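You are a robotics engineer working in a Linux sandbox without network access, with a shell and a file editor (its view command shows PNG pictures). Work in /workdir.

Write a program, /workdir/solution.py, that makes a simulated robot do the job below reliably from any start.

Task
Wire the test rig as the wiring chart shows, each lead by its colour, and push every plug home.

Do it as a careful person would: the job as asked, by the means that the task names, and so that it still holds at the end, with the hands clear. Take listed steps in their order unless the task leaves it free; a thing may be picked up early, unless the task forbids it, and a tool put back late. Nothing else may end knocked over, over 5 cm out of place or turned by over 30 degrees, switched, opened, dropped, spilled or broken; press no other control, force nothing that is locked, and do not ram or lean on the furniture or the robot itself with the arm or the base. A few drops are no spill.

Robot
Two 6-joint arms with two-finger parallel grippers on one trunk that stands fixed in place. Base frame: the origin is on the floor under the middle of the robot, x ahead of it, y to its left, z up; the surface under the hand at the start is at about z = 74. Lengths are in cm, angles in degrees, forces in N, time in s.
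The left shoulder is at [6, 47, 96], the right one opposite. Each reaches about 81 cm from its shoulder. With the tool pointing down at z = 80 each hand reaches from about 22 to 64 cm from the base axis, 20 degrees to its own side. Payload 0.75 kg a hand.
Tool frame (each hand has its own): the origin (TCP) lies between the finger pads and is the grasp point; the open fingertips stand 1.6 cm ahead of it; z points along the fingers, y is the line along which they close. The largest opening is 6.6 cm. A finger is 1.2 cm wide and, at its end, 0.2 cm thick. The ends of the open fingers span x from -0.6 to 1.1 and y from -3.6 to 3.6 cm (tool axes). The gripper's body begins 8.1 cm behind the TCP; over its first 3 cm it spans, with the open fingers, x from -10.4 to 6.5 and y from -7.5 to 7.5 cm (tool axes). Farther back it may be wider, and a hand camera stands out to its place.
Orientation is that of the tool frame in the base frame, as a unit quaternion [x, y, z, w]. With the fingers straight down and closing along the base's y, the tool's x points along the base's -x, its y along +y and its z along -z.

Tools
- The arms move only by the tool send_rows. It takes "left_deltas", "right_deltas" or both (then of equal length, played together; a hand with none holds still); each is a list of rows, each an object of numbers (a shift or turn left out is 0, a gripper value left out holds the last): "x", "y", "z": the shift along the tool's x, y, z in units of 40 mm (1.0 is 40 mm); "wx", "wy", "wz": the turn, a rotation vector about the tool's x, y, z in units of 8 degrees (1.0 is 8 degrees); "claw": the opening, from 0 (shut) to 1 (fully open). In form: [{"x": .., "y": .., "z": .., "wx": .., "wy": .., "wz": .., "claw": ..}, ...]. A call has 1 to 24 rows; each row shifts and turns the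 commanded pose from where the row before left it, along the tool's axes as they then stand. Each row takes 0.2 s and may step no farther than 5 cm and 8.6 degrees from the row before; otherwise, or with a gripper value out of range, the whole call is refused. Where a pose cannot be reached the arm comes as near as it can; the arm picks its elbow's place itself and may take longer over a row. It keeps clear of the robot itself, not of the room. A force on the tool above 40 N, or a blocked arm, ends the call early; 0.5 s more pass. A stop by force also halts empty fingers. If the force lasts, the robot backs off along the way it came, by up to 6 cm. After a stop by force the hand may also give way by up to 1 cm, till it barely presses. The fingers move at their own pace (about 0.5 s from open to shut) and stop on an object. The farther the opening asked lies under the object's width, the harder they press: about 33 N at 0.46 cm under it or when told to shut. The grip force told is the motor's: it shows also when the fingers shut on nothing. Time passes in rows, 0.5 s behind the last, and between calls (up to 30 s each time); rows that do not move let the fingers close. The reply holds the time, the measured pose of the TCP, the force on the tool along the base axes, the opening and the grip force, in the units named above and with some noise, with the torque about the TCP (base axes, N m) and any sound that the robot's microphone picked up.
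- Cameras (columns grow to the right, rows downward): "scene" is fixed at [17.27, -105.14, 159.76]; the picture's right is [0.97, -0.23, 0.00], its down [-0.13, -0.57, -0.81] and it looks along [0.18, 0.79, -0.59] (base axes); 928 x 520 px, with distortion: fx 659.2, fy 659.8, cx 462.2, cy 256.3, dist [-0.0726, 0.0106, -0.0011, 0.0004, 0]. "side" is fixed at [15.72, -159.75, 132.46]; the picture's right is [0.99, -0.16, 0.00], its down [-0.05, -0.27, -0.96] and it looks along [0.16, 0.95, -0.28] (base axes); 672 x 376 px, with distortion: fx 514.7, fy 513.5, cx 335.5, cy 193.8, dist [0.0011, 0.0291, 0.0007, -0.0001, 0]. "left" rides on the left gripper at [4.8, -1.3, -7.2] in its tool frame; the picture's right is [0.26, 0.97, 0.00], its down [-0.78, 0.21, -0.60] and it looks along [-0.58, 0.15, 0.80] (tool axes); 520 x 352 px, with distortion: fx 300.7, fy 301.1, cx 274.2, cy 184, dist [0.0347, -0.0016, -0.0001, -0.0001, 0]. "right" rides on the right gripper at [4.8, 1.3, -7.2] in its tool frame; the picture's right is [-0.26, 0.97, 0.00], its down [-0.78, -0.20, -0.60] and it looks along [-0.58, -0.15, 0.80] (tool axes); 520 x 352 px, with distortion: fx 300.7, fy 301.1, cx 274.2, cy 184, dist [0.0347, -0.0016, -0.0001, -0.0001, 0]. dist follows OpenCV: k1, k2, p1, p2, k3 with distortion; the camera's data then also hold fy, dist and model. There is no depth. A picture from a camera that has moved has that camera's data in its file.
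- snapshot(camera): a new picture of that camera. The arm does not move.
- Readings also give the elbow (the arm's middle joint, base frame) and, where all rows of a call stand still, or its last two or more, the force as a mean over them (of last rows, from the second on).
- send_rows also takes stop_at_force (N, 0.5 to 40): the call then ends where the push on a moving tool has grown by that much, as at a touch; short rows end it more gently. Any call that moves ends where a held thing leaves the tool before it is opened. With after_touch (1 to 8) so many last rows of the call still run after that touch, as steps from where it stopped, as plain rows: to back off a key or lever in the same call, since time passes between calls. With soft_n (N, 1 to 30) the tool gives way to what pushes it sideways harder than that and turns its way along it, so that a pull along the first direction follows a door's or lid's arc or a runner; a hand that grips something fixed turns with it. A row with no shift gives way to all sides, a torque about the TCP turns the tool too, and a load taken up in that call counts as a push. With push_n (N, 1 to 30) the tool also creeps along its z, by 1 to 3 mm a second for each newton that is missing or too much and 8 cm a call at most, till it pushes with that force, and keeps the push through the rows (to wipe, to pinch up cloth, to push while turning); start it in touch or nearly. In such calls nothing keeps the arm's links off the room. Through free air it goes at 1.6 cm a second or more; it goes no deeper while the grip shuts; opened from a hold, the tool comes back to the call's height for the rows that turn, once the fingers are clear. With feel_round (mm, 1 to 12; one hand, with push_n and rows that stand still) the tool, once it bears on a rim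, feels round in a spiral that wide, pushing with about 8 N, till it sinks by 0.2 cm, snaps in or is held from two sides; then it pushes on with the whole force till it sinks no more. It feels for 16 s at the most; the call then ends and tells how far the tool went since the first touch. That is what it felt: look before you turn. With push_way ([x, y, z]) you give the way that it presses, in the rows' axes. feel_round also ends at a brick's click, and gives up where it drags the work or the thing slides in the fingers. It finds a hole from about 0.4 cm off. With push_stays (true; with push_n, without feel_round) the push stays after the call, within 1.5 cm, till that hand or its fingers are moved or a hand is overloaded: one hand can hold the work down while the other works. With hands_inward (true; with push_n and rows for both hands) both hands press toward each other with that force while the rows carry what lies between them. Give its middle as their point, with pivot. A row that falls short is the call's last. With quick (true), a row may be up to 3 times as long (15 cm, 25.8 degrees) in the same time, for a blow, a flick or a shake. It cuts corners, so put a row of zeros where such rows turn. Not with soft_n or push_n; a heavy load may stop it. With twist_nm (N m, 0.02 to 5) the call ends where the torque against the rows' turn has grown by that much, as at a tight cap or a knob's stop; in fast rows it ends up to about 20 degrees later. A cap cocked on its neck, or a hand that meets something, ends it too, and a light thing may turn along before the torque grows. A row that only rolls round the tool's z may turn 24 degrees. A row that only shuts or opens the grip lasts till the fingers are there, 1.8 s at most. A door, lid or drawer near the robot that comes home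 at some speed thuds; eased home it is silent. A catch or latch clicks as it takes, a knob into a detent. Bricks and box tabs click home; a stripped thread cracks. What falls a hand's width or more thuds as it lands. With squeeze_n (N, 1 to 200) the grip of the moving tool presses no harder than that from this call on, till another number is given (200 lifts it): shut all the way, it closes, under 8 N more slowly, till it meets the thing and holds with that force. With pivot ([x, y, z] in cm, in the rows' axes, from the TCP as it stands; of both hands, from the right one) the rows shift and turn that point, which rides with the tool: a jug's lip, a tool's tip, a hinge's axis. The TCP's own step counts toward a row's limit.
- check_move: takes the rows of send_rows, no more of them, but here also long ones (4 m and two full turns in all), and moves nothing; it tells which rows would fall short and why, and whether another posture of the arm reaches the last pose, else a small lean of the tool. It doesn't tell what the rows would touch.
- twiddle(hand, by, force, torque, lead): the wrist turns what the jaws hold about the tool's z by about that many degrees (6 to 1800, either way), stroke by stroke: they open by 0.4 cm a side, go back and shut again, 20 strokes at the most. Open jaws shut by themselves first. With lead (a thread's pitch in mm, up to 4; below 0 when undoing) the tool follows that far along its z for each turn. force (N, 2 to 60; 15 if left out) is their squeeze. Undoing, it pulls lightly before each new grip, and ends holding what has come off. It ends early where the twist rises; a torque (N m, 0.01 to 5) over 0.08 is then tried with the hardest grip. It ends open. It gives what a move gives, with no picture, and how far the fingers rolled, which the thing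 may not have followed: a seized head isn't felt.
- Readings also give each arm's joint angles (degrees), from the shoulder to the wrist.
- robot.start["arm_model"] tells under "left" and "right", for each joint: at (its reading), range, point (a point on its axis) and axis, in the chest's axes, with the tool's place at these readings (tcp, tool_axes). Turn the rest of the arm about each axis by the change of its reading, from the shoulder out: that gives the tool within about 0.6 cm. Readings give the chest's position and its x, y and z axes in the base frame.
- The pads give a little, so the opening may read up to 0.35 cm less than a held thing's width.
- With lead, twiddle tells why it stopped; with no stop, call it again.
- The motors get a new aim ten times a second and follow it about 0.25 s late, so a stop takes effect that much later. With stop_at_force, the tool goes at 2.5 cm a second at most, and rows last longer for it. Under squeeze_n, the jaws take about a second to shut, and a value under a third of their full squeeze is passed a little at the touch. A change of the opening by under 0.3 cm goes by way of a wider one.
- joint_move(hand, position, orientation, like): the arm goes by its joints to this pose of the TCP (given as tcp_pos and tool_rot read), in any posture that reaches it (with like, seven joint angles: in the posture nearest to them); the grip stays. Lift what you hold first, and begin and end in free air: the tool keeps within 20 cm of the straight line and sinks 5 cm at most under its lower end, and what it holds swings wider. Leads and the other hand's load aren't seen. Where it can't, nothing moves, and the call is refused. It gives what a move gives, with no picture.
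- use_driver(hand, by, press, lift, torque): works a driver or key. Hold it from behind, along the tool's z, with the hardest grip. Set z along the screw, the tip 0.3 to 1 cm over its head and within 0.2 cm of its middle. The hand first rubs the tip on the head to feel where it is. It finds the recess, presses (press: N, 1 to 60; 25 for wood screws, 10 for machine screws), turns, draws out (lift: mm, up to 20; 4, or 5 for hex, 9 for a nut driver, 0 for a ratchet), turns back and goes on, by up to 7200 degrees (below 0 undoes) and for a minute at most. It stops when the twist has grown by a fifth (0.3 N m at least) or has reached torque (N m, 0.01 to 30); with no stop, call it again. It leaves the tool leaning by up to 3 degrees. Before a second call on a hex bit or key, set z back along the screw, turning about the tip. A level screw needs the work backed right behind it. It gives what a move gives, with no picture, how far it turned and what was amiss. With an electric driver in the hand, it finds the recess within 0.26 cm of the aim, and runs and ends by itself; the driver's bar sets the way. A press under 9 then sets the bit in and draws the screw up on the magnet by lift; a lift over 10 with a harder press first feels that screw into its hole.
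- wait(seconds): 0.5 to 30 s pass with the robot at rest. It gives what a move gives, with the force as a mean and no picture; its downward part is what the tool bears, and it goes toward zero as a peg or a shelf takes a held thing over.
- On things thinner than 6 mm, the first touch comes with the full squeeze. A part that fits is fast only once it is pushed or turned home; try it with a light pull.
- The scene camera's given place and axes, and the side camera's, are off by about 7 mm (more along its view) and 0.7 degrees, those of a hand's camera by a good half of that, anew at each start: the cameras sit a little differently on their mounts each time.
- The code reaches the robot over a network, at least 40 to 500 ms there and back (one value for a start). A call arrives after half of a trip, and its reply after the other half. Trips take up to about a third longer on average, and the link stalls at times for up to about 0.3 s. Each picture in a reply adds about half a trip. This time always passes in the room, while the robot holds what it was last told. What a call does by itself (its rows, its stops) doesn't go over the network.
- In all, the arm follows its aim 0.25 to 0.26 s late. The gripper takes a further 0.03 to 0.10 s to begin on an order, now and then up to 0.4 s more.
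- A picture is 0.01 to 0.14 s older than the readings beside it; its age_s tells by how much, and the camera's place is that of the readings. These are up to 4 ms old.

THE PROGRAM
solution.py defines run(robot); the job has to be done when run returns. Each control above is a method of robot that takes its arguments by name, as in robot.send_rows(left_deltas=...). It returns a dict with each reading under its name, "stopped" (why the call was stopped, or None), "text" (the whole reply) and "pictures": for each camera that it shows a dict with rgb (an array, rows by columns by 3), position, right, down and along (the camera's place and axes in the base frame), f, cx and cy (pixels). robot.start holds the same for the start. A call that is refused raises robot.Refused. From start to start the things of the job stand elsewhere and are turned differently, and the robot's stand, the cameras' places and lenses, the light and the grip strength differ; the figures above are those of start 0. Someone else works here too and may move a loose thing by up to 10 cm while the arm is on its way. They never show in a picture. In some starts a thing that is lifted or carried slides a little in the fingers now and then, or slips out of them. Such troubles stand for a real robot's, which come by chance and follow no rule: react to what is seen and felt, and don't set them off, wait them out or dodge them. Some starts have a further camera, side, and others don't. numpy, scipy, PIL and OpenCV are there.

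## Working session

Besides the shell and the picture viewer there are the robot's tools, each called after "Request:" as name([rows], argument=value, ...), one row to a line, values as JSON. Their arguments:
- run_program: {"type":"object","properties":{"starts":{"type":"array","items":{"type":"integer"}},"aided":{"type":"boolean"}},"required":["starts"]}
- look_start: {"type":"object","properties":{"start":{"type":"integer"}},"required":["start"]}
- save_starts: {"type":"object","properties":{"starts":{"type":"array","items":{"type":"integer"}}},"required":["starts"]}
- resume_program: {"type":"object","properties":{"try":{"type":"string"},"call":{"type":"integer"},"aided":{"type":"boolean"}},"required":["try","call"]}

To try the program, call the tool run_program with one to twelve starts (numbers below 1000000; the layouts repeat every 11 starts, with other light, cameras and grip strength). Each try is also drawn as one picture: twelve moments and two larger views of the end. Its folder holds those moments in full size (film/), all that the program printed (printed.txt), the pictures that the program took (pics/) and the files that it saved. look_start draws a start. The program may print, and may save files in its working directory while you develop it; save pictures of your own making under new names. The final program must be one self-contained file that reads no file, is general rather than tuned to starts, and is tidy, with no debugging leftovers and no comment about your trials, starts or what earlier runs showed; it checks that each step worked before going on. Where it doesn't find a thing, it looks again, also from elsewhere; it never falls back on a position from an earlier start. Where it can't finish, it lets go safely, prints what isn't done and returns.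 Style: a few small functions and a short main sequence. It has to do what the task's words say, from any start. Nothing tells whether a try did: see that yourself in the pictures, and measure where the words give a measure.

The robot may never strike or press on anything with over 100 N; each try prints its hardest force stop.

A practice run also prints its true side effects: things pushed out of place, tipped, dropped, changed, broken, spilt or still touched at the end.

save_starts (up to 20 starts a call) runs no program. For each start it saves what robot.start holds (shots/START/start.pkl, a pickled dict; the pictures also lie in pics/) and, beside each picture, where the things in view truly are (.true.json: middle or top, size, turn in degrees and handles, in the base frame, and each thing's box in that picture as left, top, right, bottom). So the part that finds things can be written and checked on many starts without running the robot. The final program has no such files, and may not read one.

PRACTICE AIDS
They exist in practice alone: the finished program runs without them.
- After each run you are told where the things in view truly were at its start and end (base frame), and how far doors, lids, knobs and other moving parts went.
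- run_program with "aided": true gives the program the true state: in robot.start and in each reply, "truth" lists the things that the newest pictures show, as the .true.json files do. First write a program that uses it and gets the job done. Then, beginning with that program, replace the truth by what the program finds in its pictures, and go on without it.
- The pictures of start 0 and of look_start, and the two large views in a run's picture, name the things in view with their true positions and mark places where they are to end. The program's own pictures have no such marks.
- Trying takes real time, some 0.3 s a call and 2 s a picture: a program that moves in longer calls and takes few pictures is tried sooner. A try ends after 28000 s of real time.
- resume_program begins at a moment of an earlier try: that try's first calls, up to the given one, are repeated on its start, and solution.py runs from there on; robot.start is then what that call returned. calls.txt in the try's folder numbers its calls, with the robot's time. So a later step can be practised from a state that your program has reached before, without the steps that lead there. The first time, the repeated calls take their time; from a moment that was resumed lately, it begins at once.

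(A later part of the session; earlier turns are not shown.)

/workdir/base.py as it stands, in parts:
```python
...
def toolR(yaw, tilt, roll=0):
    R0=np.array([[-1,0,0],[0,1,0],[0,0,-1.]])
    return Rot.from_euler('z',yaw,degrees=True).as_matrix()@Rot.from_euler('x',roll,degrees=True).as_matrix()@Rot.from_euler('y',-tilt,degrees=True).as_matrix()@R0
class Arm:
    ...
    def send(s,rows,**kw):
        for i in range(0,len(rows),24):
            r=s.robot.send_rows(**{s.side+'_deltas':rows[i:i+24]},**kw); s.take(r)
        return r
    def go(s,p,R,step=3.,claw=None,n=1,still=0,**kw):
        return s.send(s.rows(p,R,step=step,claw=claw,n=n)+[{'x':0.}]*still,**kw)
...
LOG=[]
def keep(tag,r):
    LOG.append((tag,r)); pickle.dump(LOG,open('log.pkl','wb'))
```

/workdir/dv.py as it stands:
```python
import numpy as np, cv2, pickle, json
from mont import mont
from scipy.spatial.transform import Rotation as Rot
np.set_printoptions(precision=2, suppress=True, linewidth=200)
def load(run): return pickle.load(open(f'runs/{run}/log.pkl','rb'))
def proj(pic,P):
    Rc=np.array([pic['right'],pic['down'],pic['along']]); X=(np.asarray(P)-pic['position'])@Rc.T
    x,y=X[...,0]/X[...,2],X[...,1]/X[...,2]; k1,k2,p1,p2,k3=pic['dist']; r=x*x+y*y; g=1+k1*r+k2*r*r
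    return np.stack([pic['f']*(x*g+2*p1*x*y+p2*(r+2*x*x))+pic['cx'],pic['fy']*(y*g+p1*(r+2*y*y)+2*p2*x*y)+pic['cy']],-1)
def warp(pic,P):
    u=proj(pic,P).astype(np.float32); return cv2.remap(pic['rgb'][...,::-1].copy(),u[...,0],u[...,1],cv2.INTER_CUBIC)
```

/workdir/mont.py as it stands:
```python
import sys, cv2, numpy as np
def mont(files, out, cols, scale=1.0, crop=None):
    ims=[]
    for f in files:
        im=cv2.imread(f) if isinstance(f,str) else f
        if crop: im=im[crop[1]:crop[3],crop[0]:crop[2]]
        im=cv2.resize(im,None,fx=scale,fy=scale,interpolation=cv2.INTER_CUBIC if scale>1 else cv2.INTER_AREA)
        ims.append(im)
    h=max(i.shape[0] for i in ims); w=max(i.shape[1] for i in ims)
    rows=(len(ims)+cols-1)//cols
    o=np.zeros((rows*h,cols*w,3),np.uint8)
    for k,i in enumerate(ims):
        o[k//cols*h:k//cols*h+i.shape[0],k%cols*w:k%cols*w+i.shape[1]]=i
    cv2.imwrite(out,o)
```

View /workdir/v/a.png

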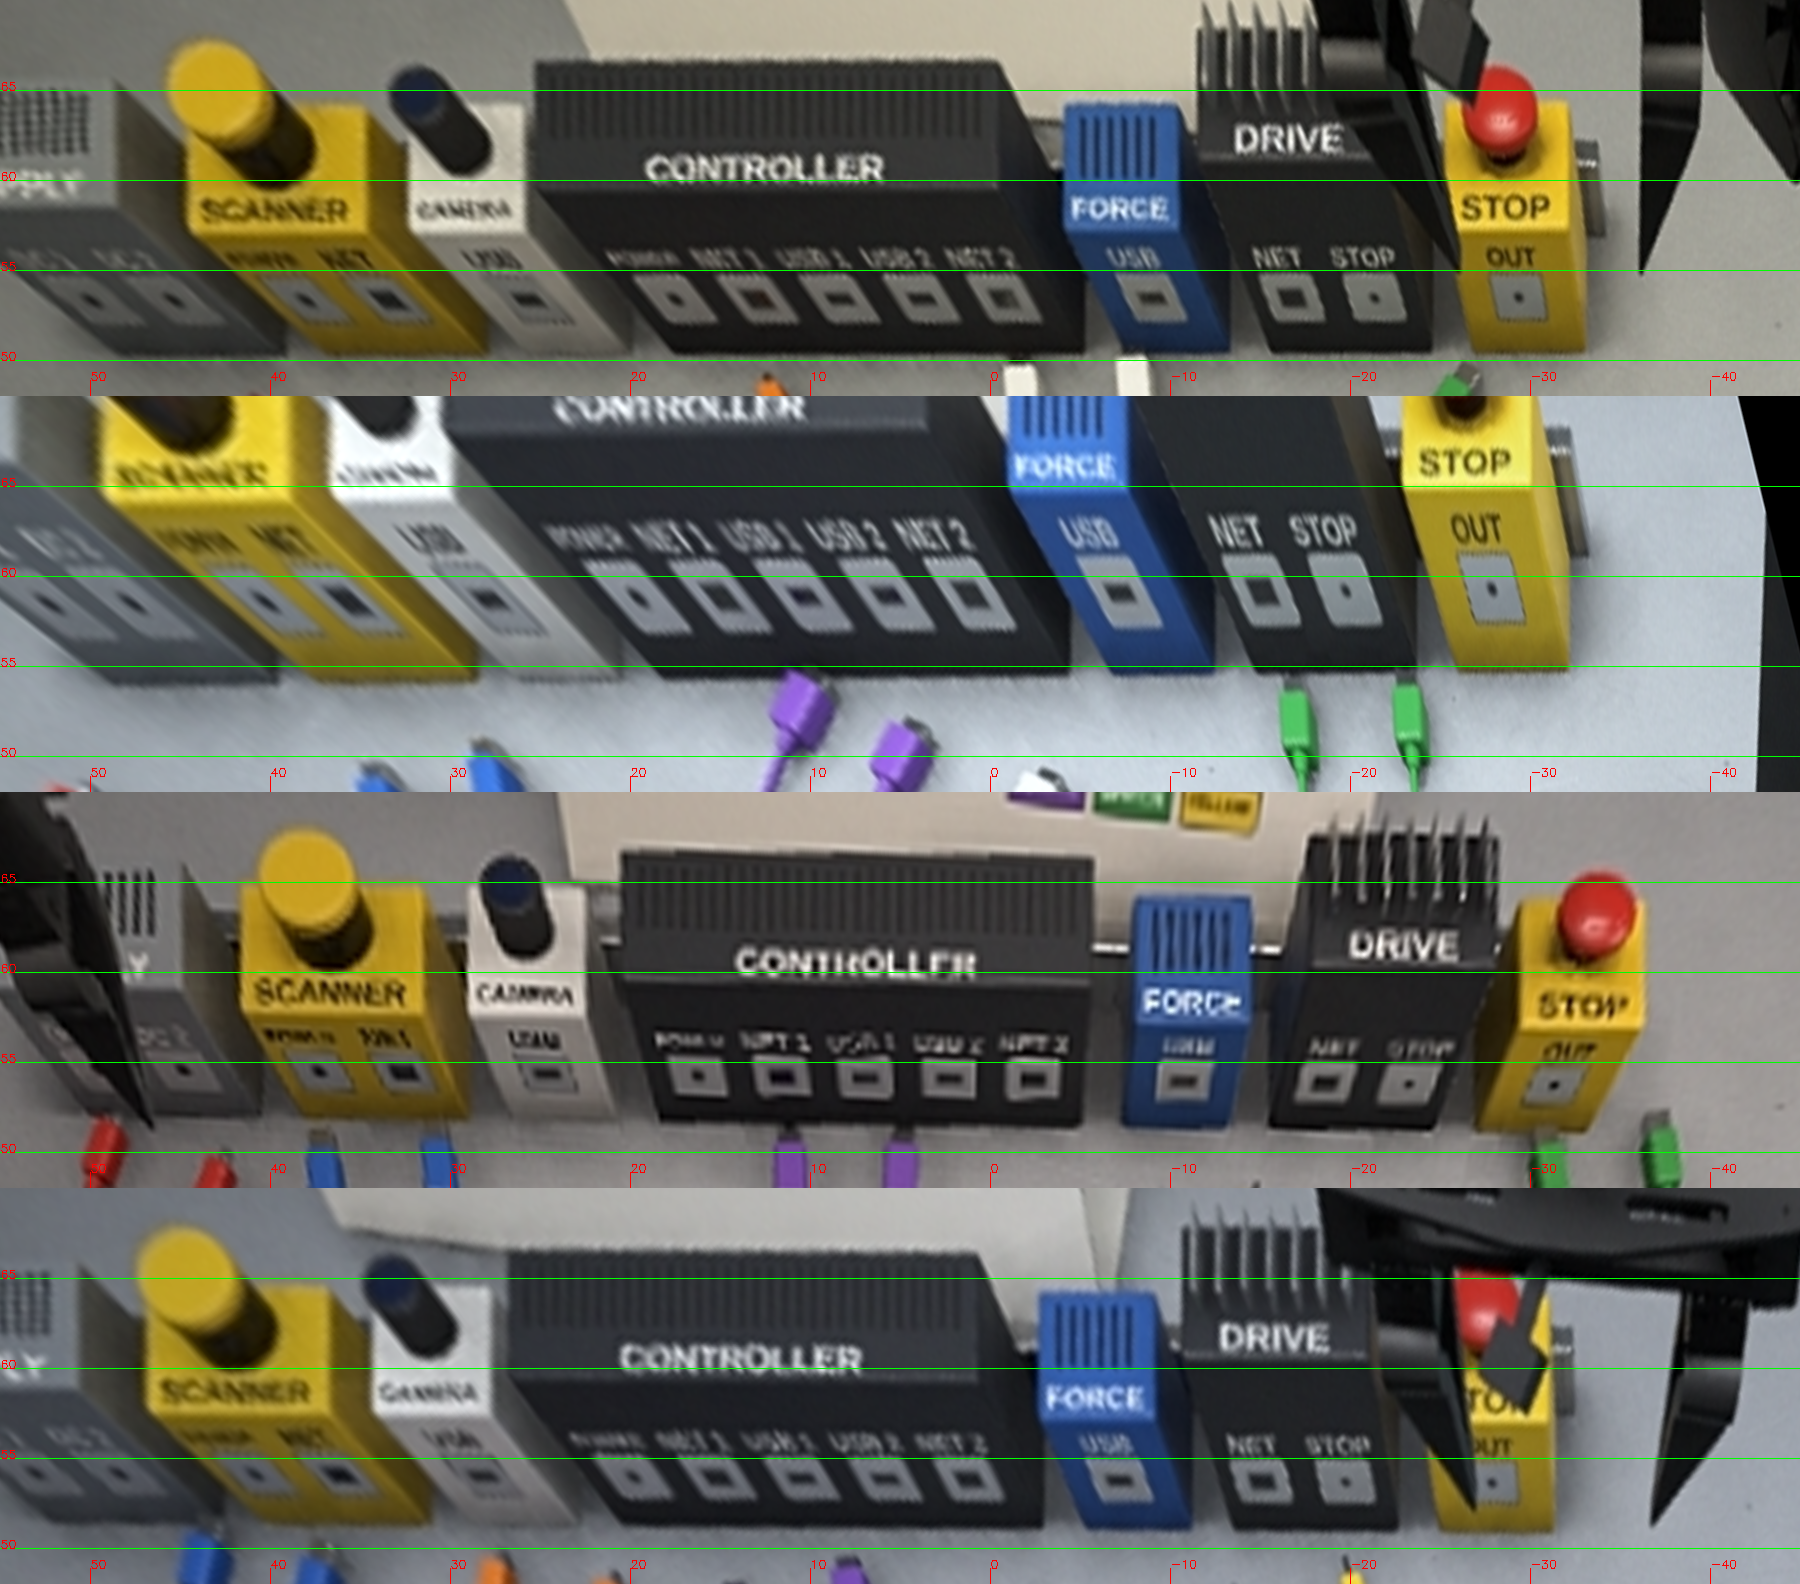

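```bash
cd /workdir; cat > rigfit.py <<'E'
from dv import *
from scipy.optimize import least_squares
GREY,YEL,WHT,BLK,BLU=(115,118,120),(205,165,20),(205,203,198),(42,43,47),(28,75,150)
PLATE=np.array((150,152,156.)); HOLE=np.array((45,45,45.)); TABLE=np.array((150,150,152.))
DEV=[(GREY,'dd'),(YEL,'dn'),(WHT,'u'),(BLK,'dnuun'),(BLU,'u'),(BLK,'nj'),(YEL,'j')]
par=dict(pitch=4.4,sz=3.0,pw=2.85,ph=2.5,hd=.6,hj=.42,uw=1.35,uh=.6,nw=1.3,nh=.95,
 c0=38.2,c1=26.6,c2=16.6,c4=-16.6,c5=-26.6,c6=-36.5,w0=9.6,w1=9.6,w2=5.6,w3=23.,w4=5.6,w5=9.6,w6=5.6,h0=7,h1=6.5,h2=6.5,h3=8.4,h4=6.5,h5=9.1,h6=6.5,bot=0.)
def rect(cy,cz,w,h,n,m,inset=.8):
    out=[]
    for s in (1,-1):
        for t in np.linspace(-inset,inset,n): out.append((cy+t*w/2,cz+s*h/2,0,s))
        for t in np.linspace(-inset,inset,m): out.append((cy+s*w/2,cz+t*h/2,s,0))
    return out
def model(p):
    P=[];C=[];K=[]
    for i,(col,socks) in enumerate(DEV):
        c=p.get(f'c{i}',0); col=np.array(col,float); w,h=p[f'w{i}'],p[f'h{i}']
        for e in rect(c,(h+p['bot'])/2,w,h-p['bot'],len(socks)*4+1,6):
            P.append(e); C.append(TABLE-col if e[3]<0 else np.zeros(3)); K.append(2 if e[3]<0 else 3)
        for k,s in enumerate(socks):
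            y=c+((len(socks)-1)/2-k)*p['pitch']
            for e in rect(y,p['sz'],p['pw'],p['ph'],6,6,.75): P.append(e);C.append(col-PLATE);K.append(0)
            if s in 'dj':
                r=p['h'+s]/2; es=[(y+r*np.cos(a),p['sz']+r*np.sin(a),np.cos(a),np.sin(a)) for a in np.arange(8)*np.pi/4]
            else: es=rect(y,p['sz'],p[s+'w'],p[s+'h'],4,2,.6)
            for e in es: P.append(e);C.append(PLATE-HOLE);K.append(1)
    P=np.array(P);C=np.array(C);n=np.linalg.norm(C,axis=1,keepdims=True)
    z=np.zeros(len(P))
    return np.c_[z,P[:,0],P[:,1]],np.c_[z,P[:,2],P[:,3]],C/np.maximum(n,1e-6),np.array(K)
class Cam:
    def __init__(s,pic,origin=np.zeros(3)):
        s.pic=pic; s.R=np.array([pic['right'],pic['down'],pic['along']]); u,_,vt=np.linalg.svd(s.R); s.R=u@vt; s.p=np.array(pic['position'])-origin
        s.im=cv2.GaussianBlur(pic['rgb'].astype(np.float32),(0,0),.7); s.R0=s.R.copy(); s.p0=s.p.copy()
    def proj(s,P,d=None):
        R,p=s.R,s.p
        if d is not None: R=R@Rot.from_rotvec(d[:3]).as_matrix().T; p=p+d[3:6]
        pic=s.pic; X=(P-p)@R.T; z=np.maximum(X[...,2],1.); x,y=X[...,0]/z,X[...,1]/z; k1,k2=pic['dist'][:2]; r=np.minimum(x*x+y*y,3); g=1+k1*r+k2*r*r
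        return np.stack([pic['f']*x*g+pic['cx'],pic['fy']*y*g+pic['cy']],-1)
    def move(s,d): s.R=s.R@Rot.from_rotvec(d[:3]).as_matrix().T; s.p=s.p+d[3:6]
    def samp(s,uv,im=None):
        uv=uv.astype(np.float32); return cv2.remap(s.im if im is None else im,uv[...,0],uv[...,1],cv2.INTER_LINEAR,borderMode=cv2.BORDER_REPLICATE)
def normals(cam,P,N):
    T=np.cross(N,[1,0,0]); u=cam.proj(P); t=cam.proj(P+.01*T)-u; o=cam.proj(P+.01*N)-u
    n=np.c_[t[:,1],-t[:,0]]; n/=np.linalg.norm(n,axis=1,keepdims=True)+1e-9; n*=np.sign((n*o).sum(1))[:,None]
    return u,n
def fingermask(side,margin=12):
    m=np.zeros((352,520),np.uint8)
    for poly in ([(0,45),(0,-100+140),(-50,20),(0,38),(172,74),(183,75),(185,105),(45,352),(0,352)],[(372,143),(383,143),(520,225),(520,352),(425,352),(371,168)]):
        pass
    A=np.array([(0,128),(175,92),(186,97),(186,126),(60,352),(0,352)]); B=np.array([(371,168),(382,146),(520,245),(520,352),(430,352)])
    for q in (A,B):
        if side=='right': q=np.c_[548-q[:,0],q[:,1]]
        cv2.fillPoly(m,[q.astype(np.int32)],1)
    return cv2.dilate(m,np.ones((2*margin+1,)*2,np.uint8))
def visible(cam,u):
    h,w=cam.im.shape[:2]; ok=(u[:,0]>4)&(u[:,0]<w-5)&(u[:,1]>4)&(u[:,1]<h-5)
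    if getattr(cam,'mask',None) is not None:
        ok&=cam.mask[np.clip(u[:,1],0,h-1).astype(int),np.clip(u[:,0],0,w-1).astype(int)]==0
    return ok
def measure(cam,M,rng):
    P,N,C,K=M; u,n=normals(cam,P,N); idx=np.flatnonzero(visible(cam,u))
    if len(idx)==0: return idx,u[idx],n[idx],np.zeros(0)
    u,n=u[idx],n[idx]; ts=np.arange(-rng-1,rng+1.01,.5)
    pr=cam.samp(u[:,None]+ts[None,:,None]*n[:,None]); g=pr[:,2:]-pr[:,:-2]; ts=ts[1:-1]
    r=np.where((K[idx]==3)[:,None],np.linalg.norm(g,axis=2),np.einsum('ntc,nc->nt',g,C[idx]))
    pk=(r[:,1:-1]>=r[:,:-2])&(r[:,1:-1]>r[:,2:]); sc=np.where(pk,r[:,1:-1]*np.exp(-.5*(ts[1:-1]/rng)**2),0); j=sc.argmax(1)+1; a=np.arange(len(j))
    l,c,rr=r[a,j-1],r[a,j],r[a,j+1]; t=ts[j]+.5*.5*(l-rr)/np.minimum(l-2*c+rr,-1e-6); ok=sc.max(1)>5
    return idx[ok],(u+t[:,None]*n)[ok],n[ok],c[ok]
W=np.array([1,1,.3,.25])
def refine(cam,M,rngs=(8,5,3,2,2),prior=(.1,2.)):
    for rng in rngs:
        idx,q,n,c=measure(cam,M,rng)
        if len(idx)<10: return 0,9
        P=M[0][idx]; w0=W[M[3][idx]]
        for it in range(4):
            f=lambda d:((cam.proj(P,d)-q)*n).sum(1)
            r=f(np.zeros(6)); J=np.stack([(f(e*1e-4)-r)/1e-4 for e in np.eye(6)],1)
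            w=w0**2/(1+(r/(rng/4))**2)**2
            H=J.T@(J*w[:,None])+np.diag([1/prior[0]**2]*3+[1/prior[1]**2]*3); cam.move(-np.linalg.solve(H,J.T@(w*r)))
    k=M[3][idx]<2
    return int((abs(r[k])<1).sum()),np.median(abs(r[k])) if k.any() else 9
def coarse(cam,M,span=44,cands=None):
    P,N,C,K=M; im=cv2.GaussianBlur(cam.im,(0,0),1.5); gx,gy=[cv2.Sobel(im,cv2.CV_32F,*d)/8 for d in ((1,0),(0,1))]
    if getattr(cam,'mask',None) is not None: gx[cam.mask>0]=0; gy[cam.mask>0]=0
    G=np.concatenate([gx,gy],2); G/=np.linalg.norm(G,axis=2,keepdims=True)+4
    G=np.pad(G,((200,200),(200,200),(0,0))); out=[]
    for d in cands:
        c2=Cam.__new__(Cam); c2.__dict__=dict(cam.__dict__); c2.move(d)
        u,n=normals(c2,P,N); ok=(K<3)&(u[:,0]>-span)&(u[:,0]<520+span)&(u[:,1]>-span)&(u[:,1]<352+span)
        S=0
        for (x,y),v in zip(np.round(u[ok]).astype(int)+200,np.c_[C[ok]*n[ok,:1],C[ok]*n[ok,1:]].astype(np.float32)):
            S=S+G[y-span:y+span+1:2,x-span:x+span+1:2]@v
        if np.isscalar(S): continue
        j,i=np.unravel_index(S.argmax(),S.shape); sh=np.array([2*i-span,2*j-span])
        out.append((S.max(),d,sh,u[ok].mean(0)))
    out.sort(key=lambda t:-t[0]); return out
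def draw(cam,M,scale=2):
    im=cv2.resize(cam.pic['rgb'][...,::-1],None,fx=scale,fy=scale,interpolation=cv2.INTER_CUBIC); u=cam.proj(M[0]); 
    for (x,y),v in zip(u,visible(cam,u)):
        if v: cv2.circle(im,(int(((x+.5)*scale-.5)*16),int(((y+.5)*scale-.5)*16)),16,(0,255,0),-1,cv2.LINE_AA,4)
    return im[::-1,::-1].copy()
def align(cam,M,dxs=(-3,-1.5,0,1.5,3),dys=(0,),rolls=(-4,-2,0,2,4),span=44):
    cands=[np.r_[np.radians(a)*cam.R[2],dx,dy,0] for a in rolls for dx in dxs for dy in dys]
    res=[]
    for s,d,sh,c in coarse(cam,M,span,cands)[:4]:
        c2=Cam.__new__(Cam); c2.__dict__=dict(cam.__dict__); c2.move(d)
        c2.move(np.r_[(sh[1]*c2.R[0]-sh[0]*c2.R[1])/cam.pic['f'],0,0,0])
        res.append((refine(c2,M),c2))
    (n,e),c2=max(res,key=lambda t:t[0][0]); cam.R,cam.p=c2.R,c2.p
    return n,e
E
python3 -c "
from rigfit import *
M=model(par); ims=[]; cams=[]
for t,r in load('003_start7')[1:]:
    if t[1]=='chart': continue
    cam=Cam(r['pictures'][t[0]],np.array([51.5,6.5,74])); cam.mask=fingermask(t[0])
    print(t,align(cam,M),cam.p0,cam.p-cam.p0,Rot.from_matrix(cam.R.T@cam.R0).as_rotvec(degrees=True))
    ims.append(draw(cam,M)); cams.append(cam)
pickle.dump(cams,open('cams7.pkl','wb'))
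mont(ims,'v/a.png',4,.45)
"
```

```text
('left', 'top') (90, np.float64(0.397533369994798)) [-18.7   34.21  32.97] [ 1.25  1.64 -0.06] [-6.89 -1.    1.71]
('left', 'top') (78, np.float64(0.44360017092627746)) [-18.51  18.33  33.17] [ 0.04 -0.05  1.31] [-4.12  0.58  1.26]
('left', 'top') (144, np.float64(0.1142233718693075)) [-18.36   2.18  33.29] [1.83 0.57 0.53] [-5.41  2.86  2.6 ]
('left', 'rig') (209, np.float64(0.14883300946560146)) [-17.36   1.88  18.28] [1.54 0.07 0.18] [-4.44  3.01  4.45]
('left', 'rig') (74, np.float64(0.43787095785551977)) [-17.25  17.9   17.41] [ 0.92 -0.22 -0.89] [-3.22  0.23  5.06]
('left', 'rig') (97, np.float64(0.2334562934121816)) [-17.26  33.8   17.62] [1.54 0.75 0.24] [-5.51 -0.39  5.25]
('right', 'top') (22, np.float64(0.17642119602825287)) [-18.54 -39.31  33.15] [3.99 1.67 0.01] [-3.49  1.96 -6.16]
('right', 'top') (124, np.float64(0.16876363340232076)) [-18.52 -23.41  33.26] [1.8  0.13 0.56] [-1.37 -1.45 -2.49]
('right', 'top') (129, np.float64(0.1574057074073973)) [-18.46  -9.26  33.6 ] [1.96 0.16 0.09] [-0.44 -1.52 -3.03]
('right', 'rig') (167, np.float64(0.165579208989187)) [-17.26  -9.04  18.33] [1.42 0.19 0.7 ] [ 1.95 -0.86 -0.36]
('right', 'rig') (116, np.float64(0.19377904686241354)) [-17.33 -23.16  17.41] [1.37 0.61 0.8 ] [ 0.69 -0.58 -0.77]
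('right', 'rig') (61, np.float64(0.29059014484770973)) [-17.33 -39.03  17.57] [1.31 0.74 1.2 ] [-0.38  0.32 -1.13]
```

View /workdir/v/a.png

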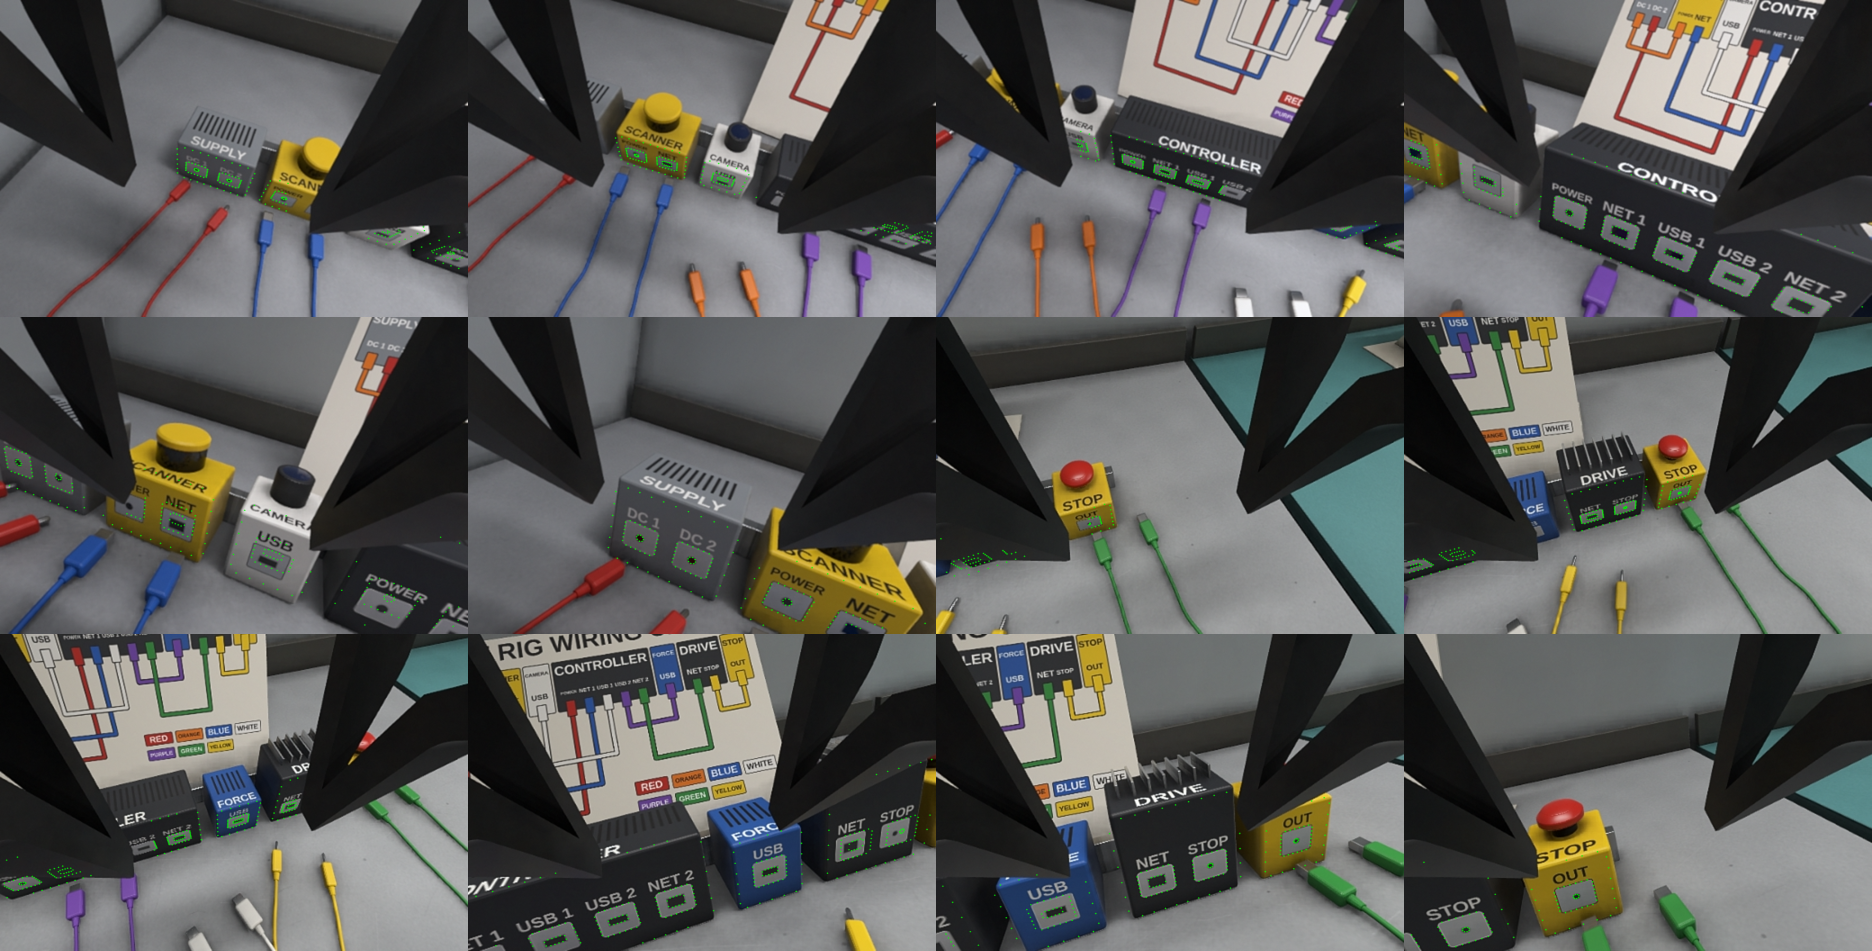

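```bash
cd /workdir; sed -i 's/A=np.array(\[(0,128)/A=np.array([(0,95)/' rigfit.py; cat > ba.py <<'E'
from rigfit import *
import scipy.sparse as sp
M=model(par); cams=[]
for s in range(11):
    L=load(f'003_start{s}')[1:]
    t,r=L[4]; cam=Cam(r['pictures'][t[0]],np.array([54,4,74])); cam.mask=fingermask(t[0])
    n=align(cam,M,dxs=(-4,-2,0,2,4),dys=(-4,-2,0,2,4),rolls=(-4,0,4),span=50); org=np.array([54,4,74])-(cam.p-cam.p0)*[1,1,0]
    print(s,n,org)
    if s==0: L=L+[((t[0],'close'),r) for t,r in load('002_start0')]
    for t,r in L:
        if t[1] in('chart','top'): continue
        cam=Cam(r['pictures'][t[0]],org); cam.mask=fingermask(t[0]); n=align(cam,M,dxs=(-1,0,1),rolls=(-4,0,4)); cam.s=s; cam.t=t; cam.org=org; cam.r={k:v for k,v in r.items() if k!='pictures'}
        if n[0]>45 and np.linalg.norm(cam.p-cam.p0)<3.5: cams.append(cam)
        else: print('  drop',t,n,cam.p-cam.p0)
keys=[k for k in par if k!='pitch' and k!='bot']
for rnd,rng in enumerate((8,8,5,4,3,2,2)):
    M=model(par); dM=[]
    for k in keys:
        p2=dict(par); p2[k]+=1e-3; dM.append(model(p2)[0])
    H=np.eye(len(keys))*1e-2; g=np.zeros(len(keys)); allr=[]
    for cam in cams:
        refine(cam,M,(rng,rng)); idx,q,n,c=measure(cam,M,rng); P=M[0][idx]
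        f=lambda P,d=None:((cam.proj(P,d)-q)*n).sum(1)
        r=f(P); J=np.stack([(f(P,e*1e-4)-r)/1e-4 for e in np.eye(6)],1); B=np.stack([(f(d[idx])-r)/1e-3 for d in dM],1)
        w=W[M[3][idx]]**2/(1+(r/(rng/4))**2)**2
        A=np.linalg.inv(J.T@(J*w[:,None])+np.eye(6)*1e-3); JB=J.T@(B*w[:,None])
        H+=B.T@(B*w[:,None])-JB.T@A@JB; g+=B.T@(w*r)-JB.T@A@(J.T@(w*r)); allr.append(r[M[3][idx]<2])
    d=-np.linalg.solve(H,g)
    for k,x in zip(keys,d): par[k]+=x
    print(np.median(abs(np.concatenate(allr))))
print({k:round(float(v),3) for k,v in par.items()})
M=model(par)
for cam in cams: cam.q=refine(cam,M,(3,2,2)); cam.im=None; cam.mask=None
pickle.dump((par,cams),open('ba.pkl','wb'))
E
time python3 ba.py
```

```text
0 (240, np.float64(0.19312120472954458)) [54.34  2.35 74.  ]
  drop ('right', 'rig') (42, np.float64(0.14411860947673497)) [-0.01  2.22  1.27]
  drop ('left', 'close') (41, np.float64(0.31651047047630687)) [0.43 0.39 1.64]
1 (144, np.float64(0.18607337637867555)) [56.17  2.33 74.  ]
  drop ('right', 'rig') (38, np.float64(0.3186645757472204)) [-0.49  1.3  -0.31]
  drop ('right', 'rig') (30, np.float64(0.7817535817945744)) [ 0.88 -1.45 -0.54]
2 (199, np.float64(0.21692911796032655)) [55.29  2.05 74.  ]
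3 (206, np.float64(0.17348298637499399)) [49.34  5.66 74.  ]
4 (215, np.float64(0.18074799155175114)) [50.08  5.86 74.  ]
5 (213, np.float64(0.197490427721965)) [49.93  0.86 74.  ]
6 (158, np.float64(0.13328693372430422)) [55.55  6.86 74.  ]
7 (208, np.float64(0.18136562696041375)) [49.85  6.14 74.  ]
8 (212, np.float64(0.14094565524289732)) [51.54  6.58 74.  ]
9 (201, np.float64(0.22382308924606517)) [55.53  1.89 74.  ]
  drop ('right', 'rig') (40, np.float64(0.09290262490168347)) [0.6  1.35 1.58]
10 (125, np.float64(0.1791351618211665)) [54.81  0.99 74.  ]
  drop ('left', 'rig') (34, np.float64(0.3871577830383629)) [ 1.24 -0.38  1.24]
0.2573586682702486
0.2069036452589797
0.19337340396781277
0.18247559073523506
0.17262938184342735
0.15912483701615207
0.15747125320976596
{'pitch': 4.4, 'sz': 3.052, 'pw': 2.85, 'ph': 2.472, 'hd': 0.636, 'hj': 0.433, 'uw': 1.341, 'uh': 0.573, 'nw': 1.311, 'nh': 0.912, 'c0': 38.036, 'c1': 26.485, 'c2': 16.711, 'c4': -16.696, 'c5': -26.397, 'c6': -36.387, 'w0': 9.438, 'w1': 9.238, 'w2': 5.75, 'w3': 22.975, 'w4': 5.841, 'w5': 9.119, 'w6': 6.366, 'h0': 7.481, 'h1': 6.743, 'h2': 6.765, 'h3': 8.414, 'h4': 6.663, 'h5': 9.312, 'h6': 6.46, 'bot': 0.0}
real	0m25.328s
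user	0m24.233s
sys	0m0.441s
```

```bash
cd /workdir; python3 -c "
from rigfit import *
par,cams=pickle.load(open('ba.pkl','rb')); M=model(par)
ims=[]
S=40
for s,(ya,yb) in ((0,(44,-1)),(0,(4,-41)),(4,(44,-1)),(4,(4,-41))):
    ys,zs=np.meshgrid(np.arange(ya,yb,-1/S),np.arange(10,-.5,-1/S)); P=np.stack([0*ys,ys,zs],-1); best=np.full(ys.shape,1e9); out=np.zeros(ys.shape+(3,),np.uint8)
    for c in cams:
        if c.s!=s: continue
        u=c.proj(P); m=fingermask(c.t[0],14); ok=(u[...,0]>0)&(u[...,0]<519)&(u[...,1]>0)&(u[...,1]<351); ok&=c.samp(u,m)==0
        d=np.linalg.norm(P-c.p,axis=2); d[~ok]=2e9; im=cv2.remap(c.pic['rgb'][...,::-1].copy(),u[...,0].astype('f4'),u[...,1].astype('f4'),cv2.INTER_CUBIC); out[d<best]=im[d<best]; best=np.minimum(best,d)
    for p in M[0]: cv2.circle(out,(int((ya-p[1])*S*16),int((10-p[2])*S*16)),16,(0,255,0),-1,cv2.LINE_AA,4)
    ims.append(out)
mont(ims,'v/a.png',1)
for s in (0,4):
  for c in cams:
    if c.s==s: print(s,c.t,c.q[0],round(c.q[1],2),c.p0+c.org,c.p-c.p0,Rot.from_matrix(c.R.T@c.R0).as_rotvec(degrees=True),c.r[c.t[0]+'_joint angles'])
"
```

```text
Traceback (most recent call last):
  File "<string>", line 17, in <module>
    if c.s==s: print(s,c.t,c.q[0],round(c.q[1],2),c.p0+c.org,c.p-c.p0,Rot.from_matrix(c.R.T@c.R0).as_rotvec(degrees=True),c.r[c.t[0]+'_joint angles'])
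                                                                                                                          ~~~^^^^^^^^^^^^^^^^^^^^^^^^
KeyError: 'left_joint angles'
```

View /workdir/v/a.png

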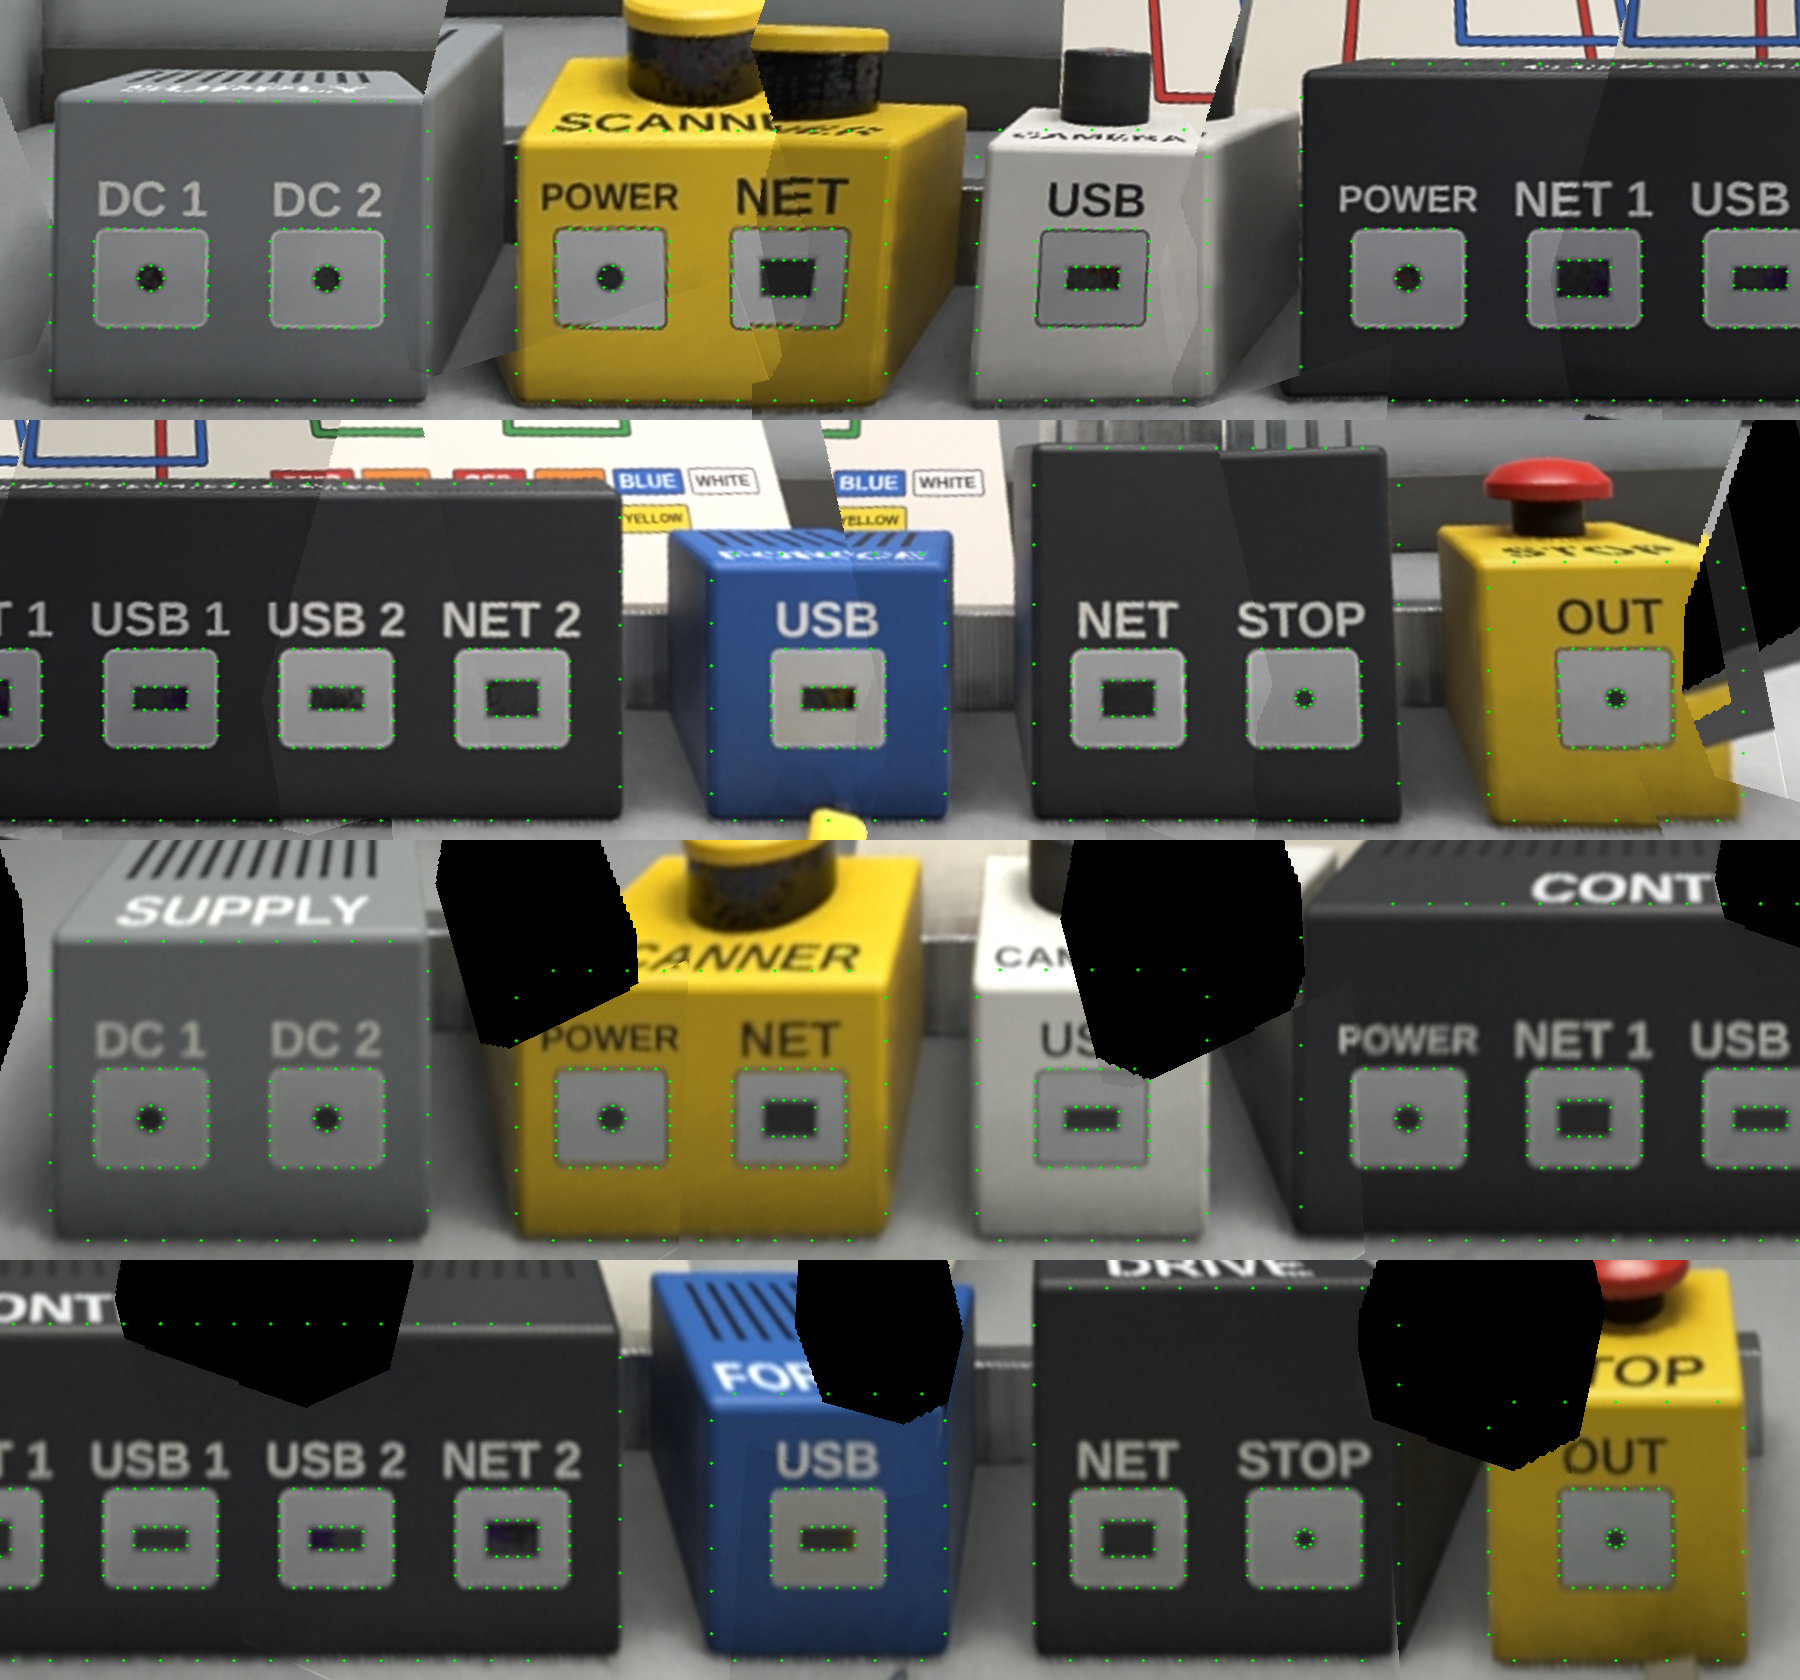

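```bash
cd /workdir; cat > e3.py <<'E'
def run(robot):
    L,R=Arm(robot,'left'),Arm(robot,'right')
    rs=np.random.RandomState(1)
    def snap(A,tag):
        r=dict(A.r); r['pictures']=robot.snapshot(camera=A.side)['pictures']; r['cmd']=(A.cp,A.cR); LOG.append(((A.side,tag),r))
    LOG.append((('start',0),robot.start))
    R.go([30,-35,100],toolR(0,0))
    L.go([30,35,100],toolR(0,0))
    for A,(y0,y1) in ((L,(42,0)),(R,(-30,6))):
        A.go([26,y0+(6 if A is L else -16),88],toolR(90 if A is L else -90,0)@np.eye(3))
        for c in (1,.6,.35,.2,0):
            A.send([dict(claw=c)]*3); snap(A,'fingers')
        A.go([32,y0,92],toolR(0,10),claw=1)
        for k,y in enumerate(np.r_[np.linspace(y0,y1,9),np.linspace(y1,y0,9)]):
            x=rs.uniform(34,44); z=rs.uniform(80,88)
            A.go([x,y,z],toolR(rs.uniform(-20,20),rs.uniform(15,35)),still=1); snap(A,'rig')
        A.go([30,35 if A is L else -35,100],toolR(0,0))
    keep(('end',0),{})
E
cat base.py e3.py > solution.py
```

```text
(no output)
```

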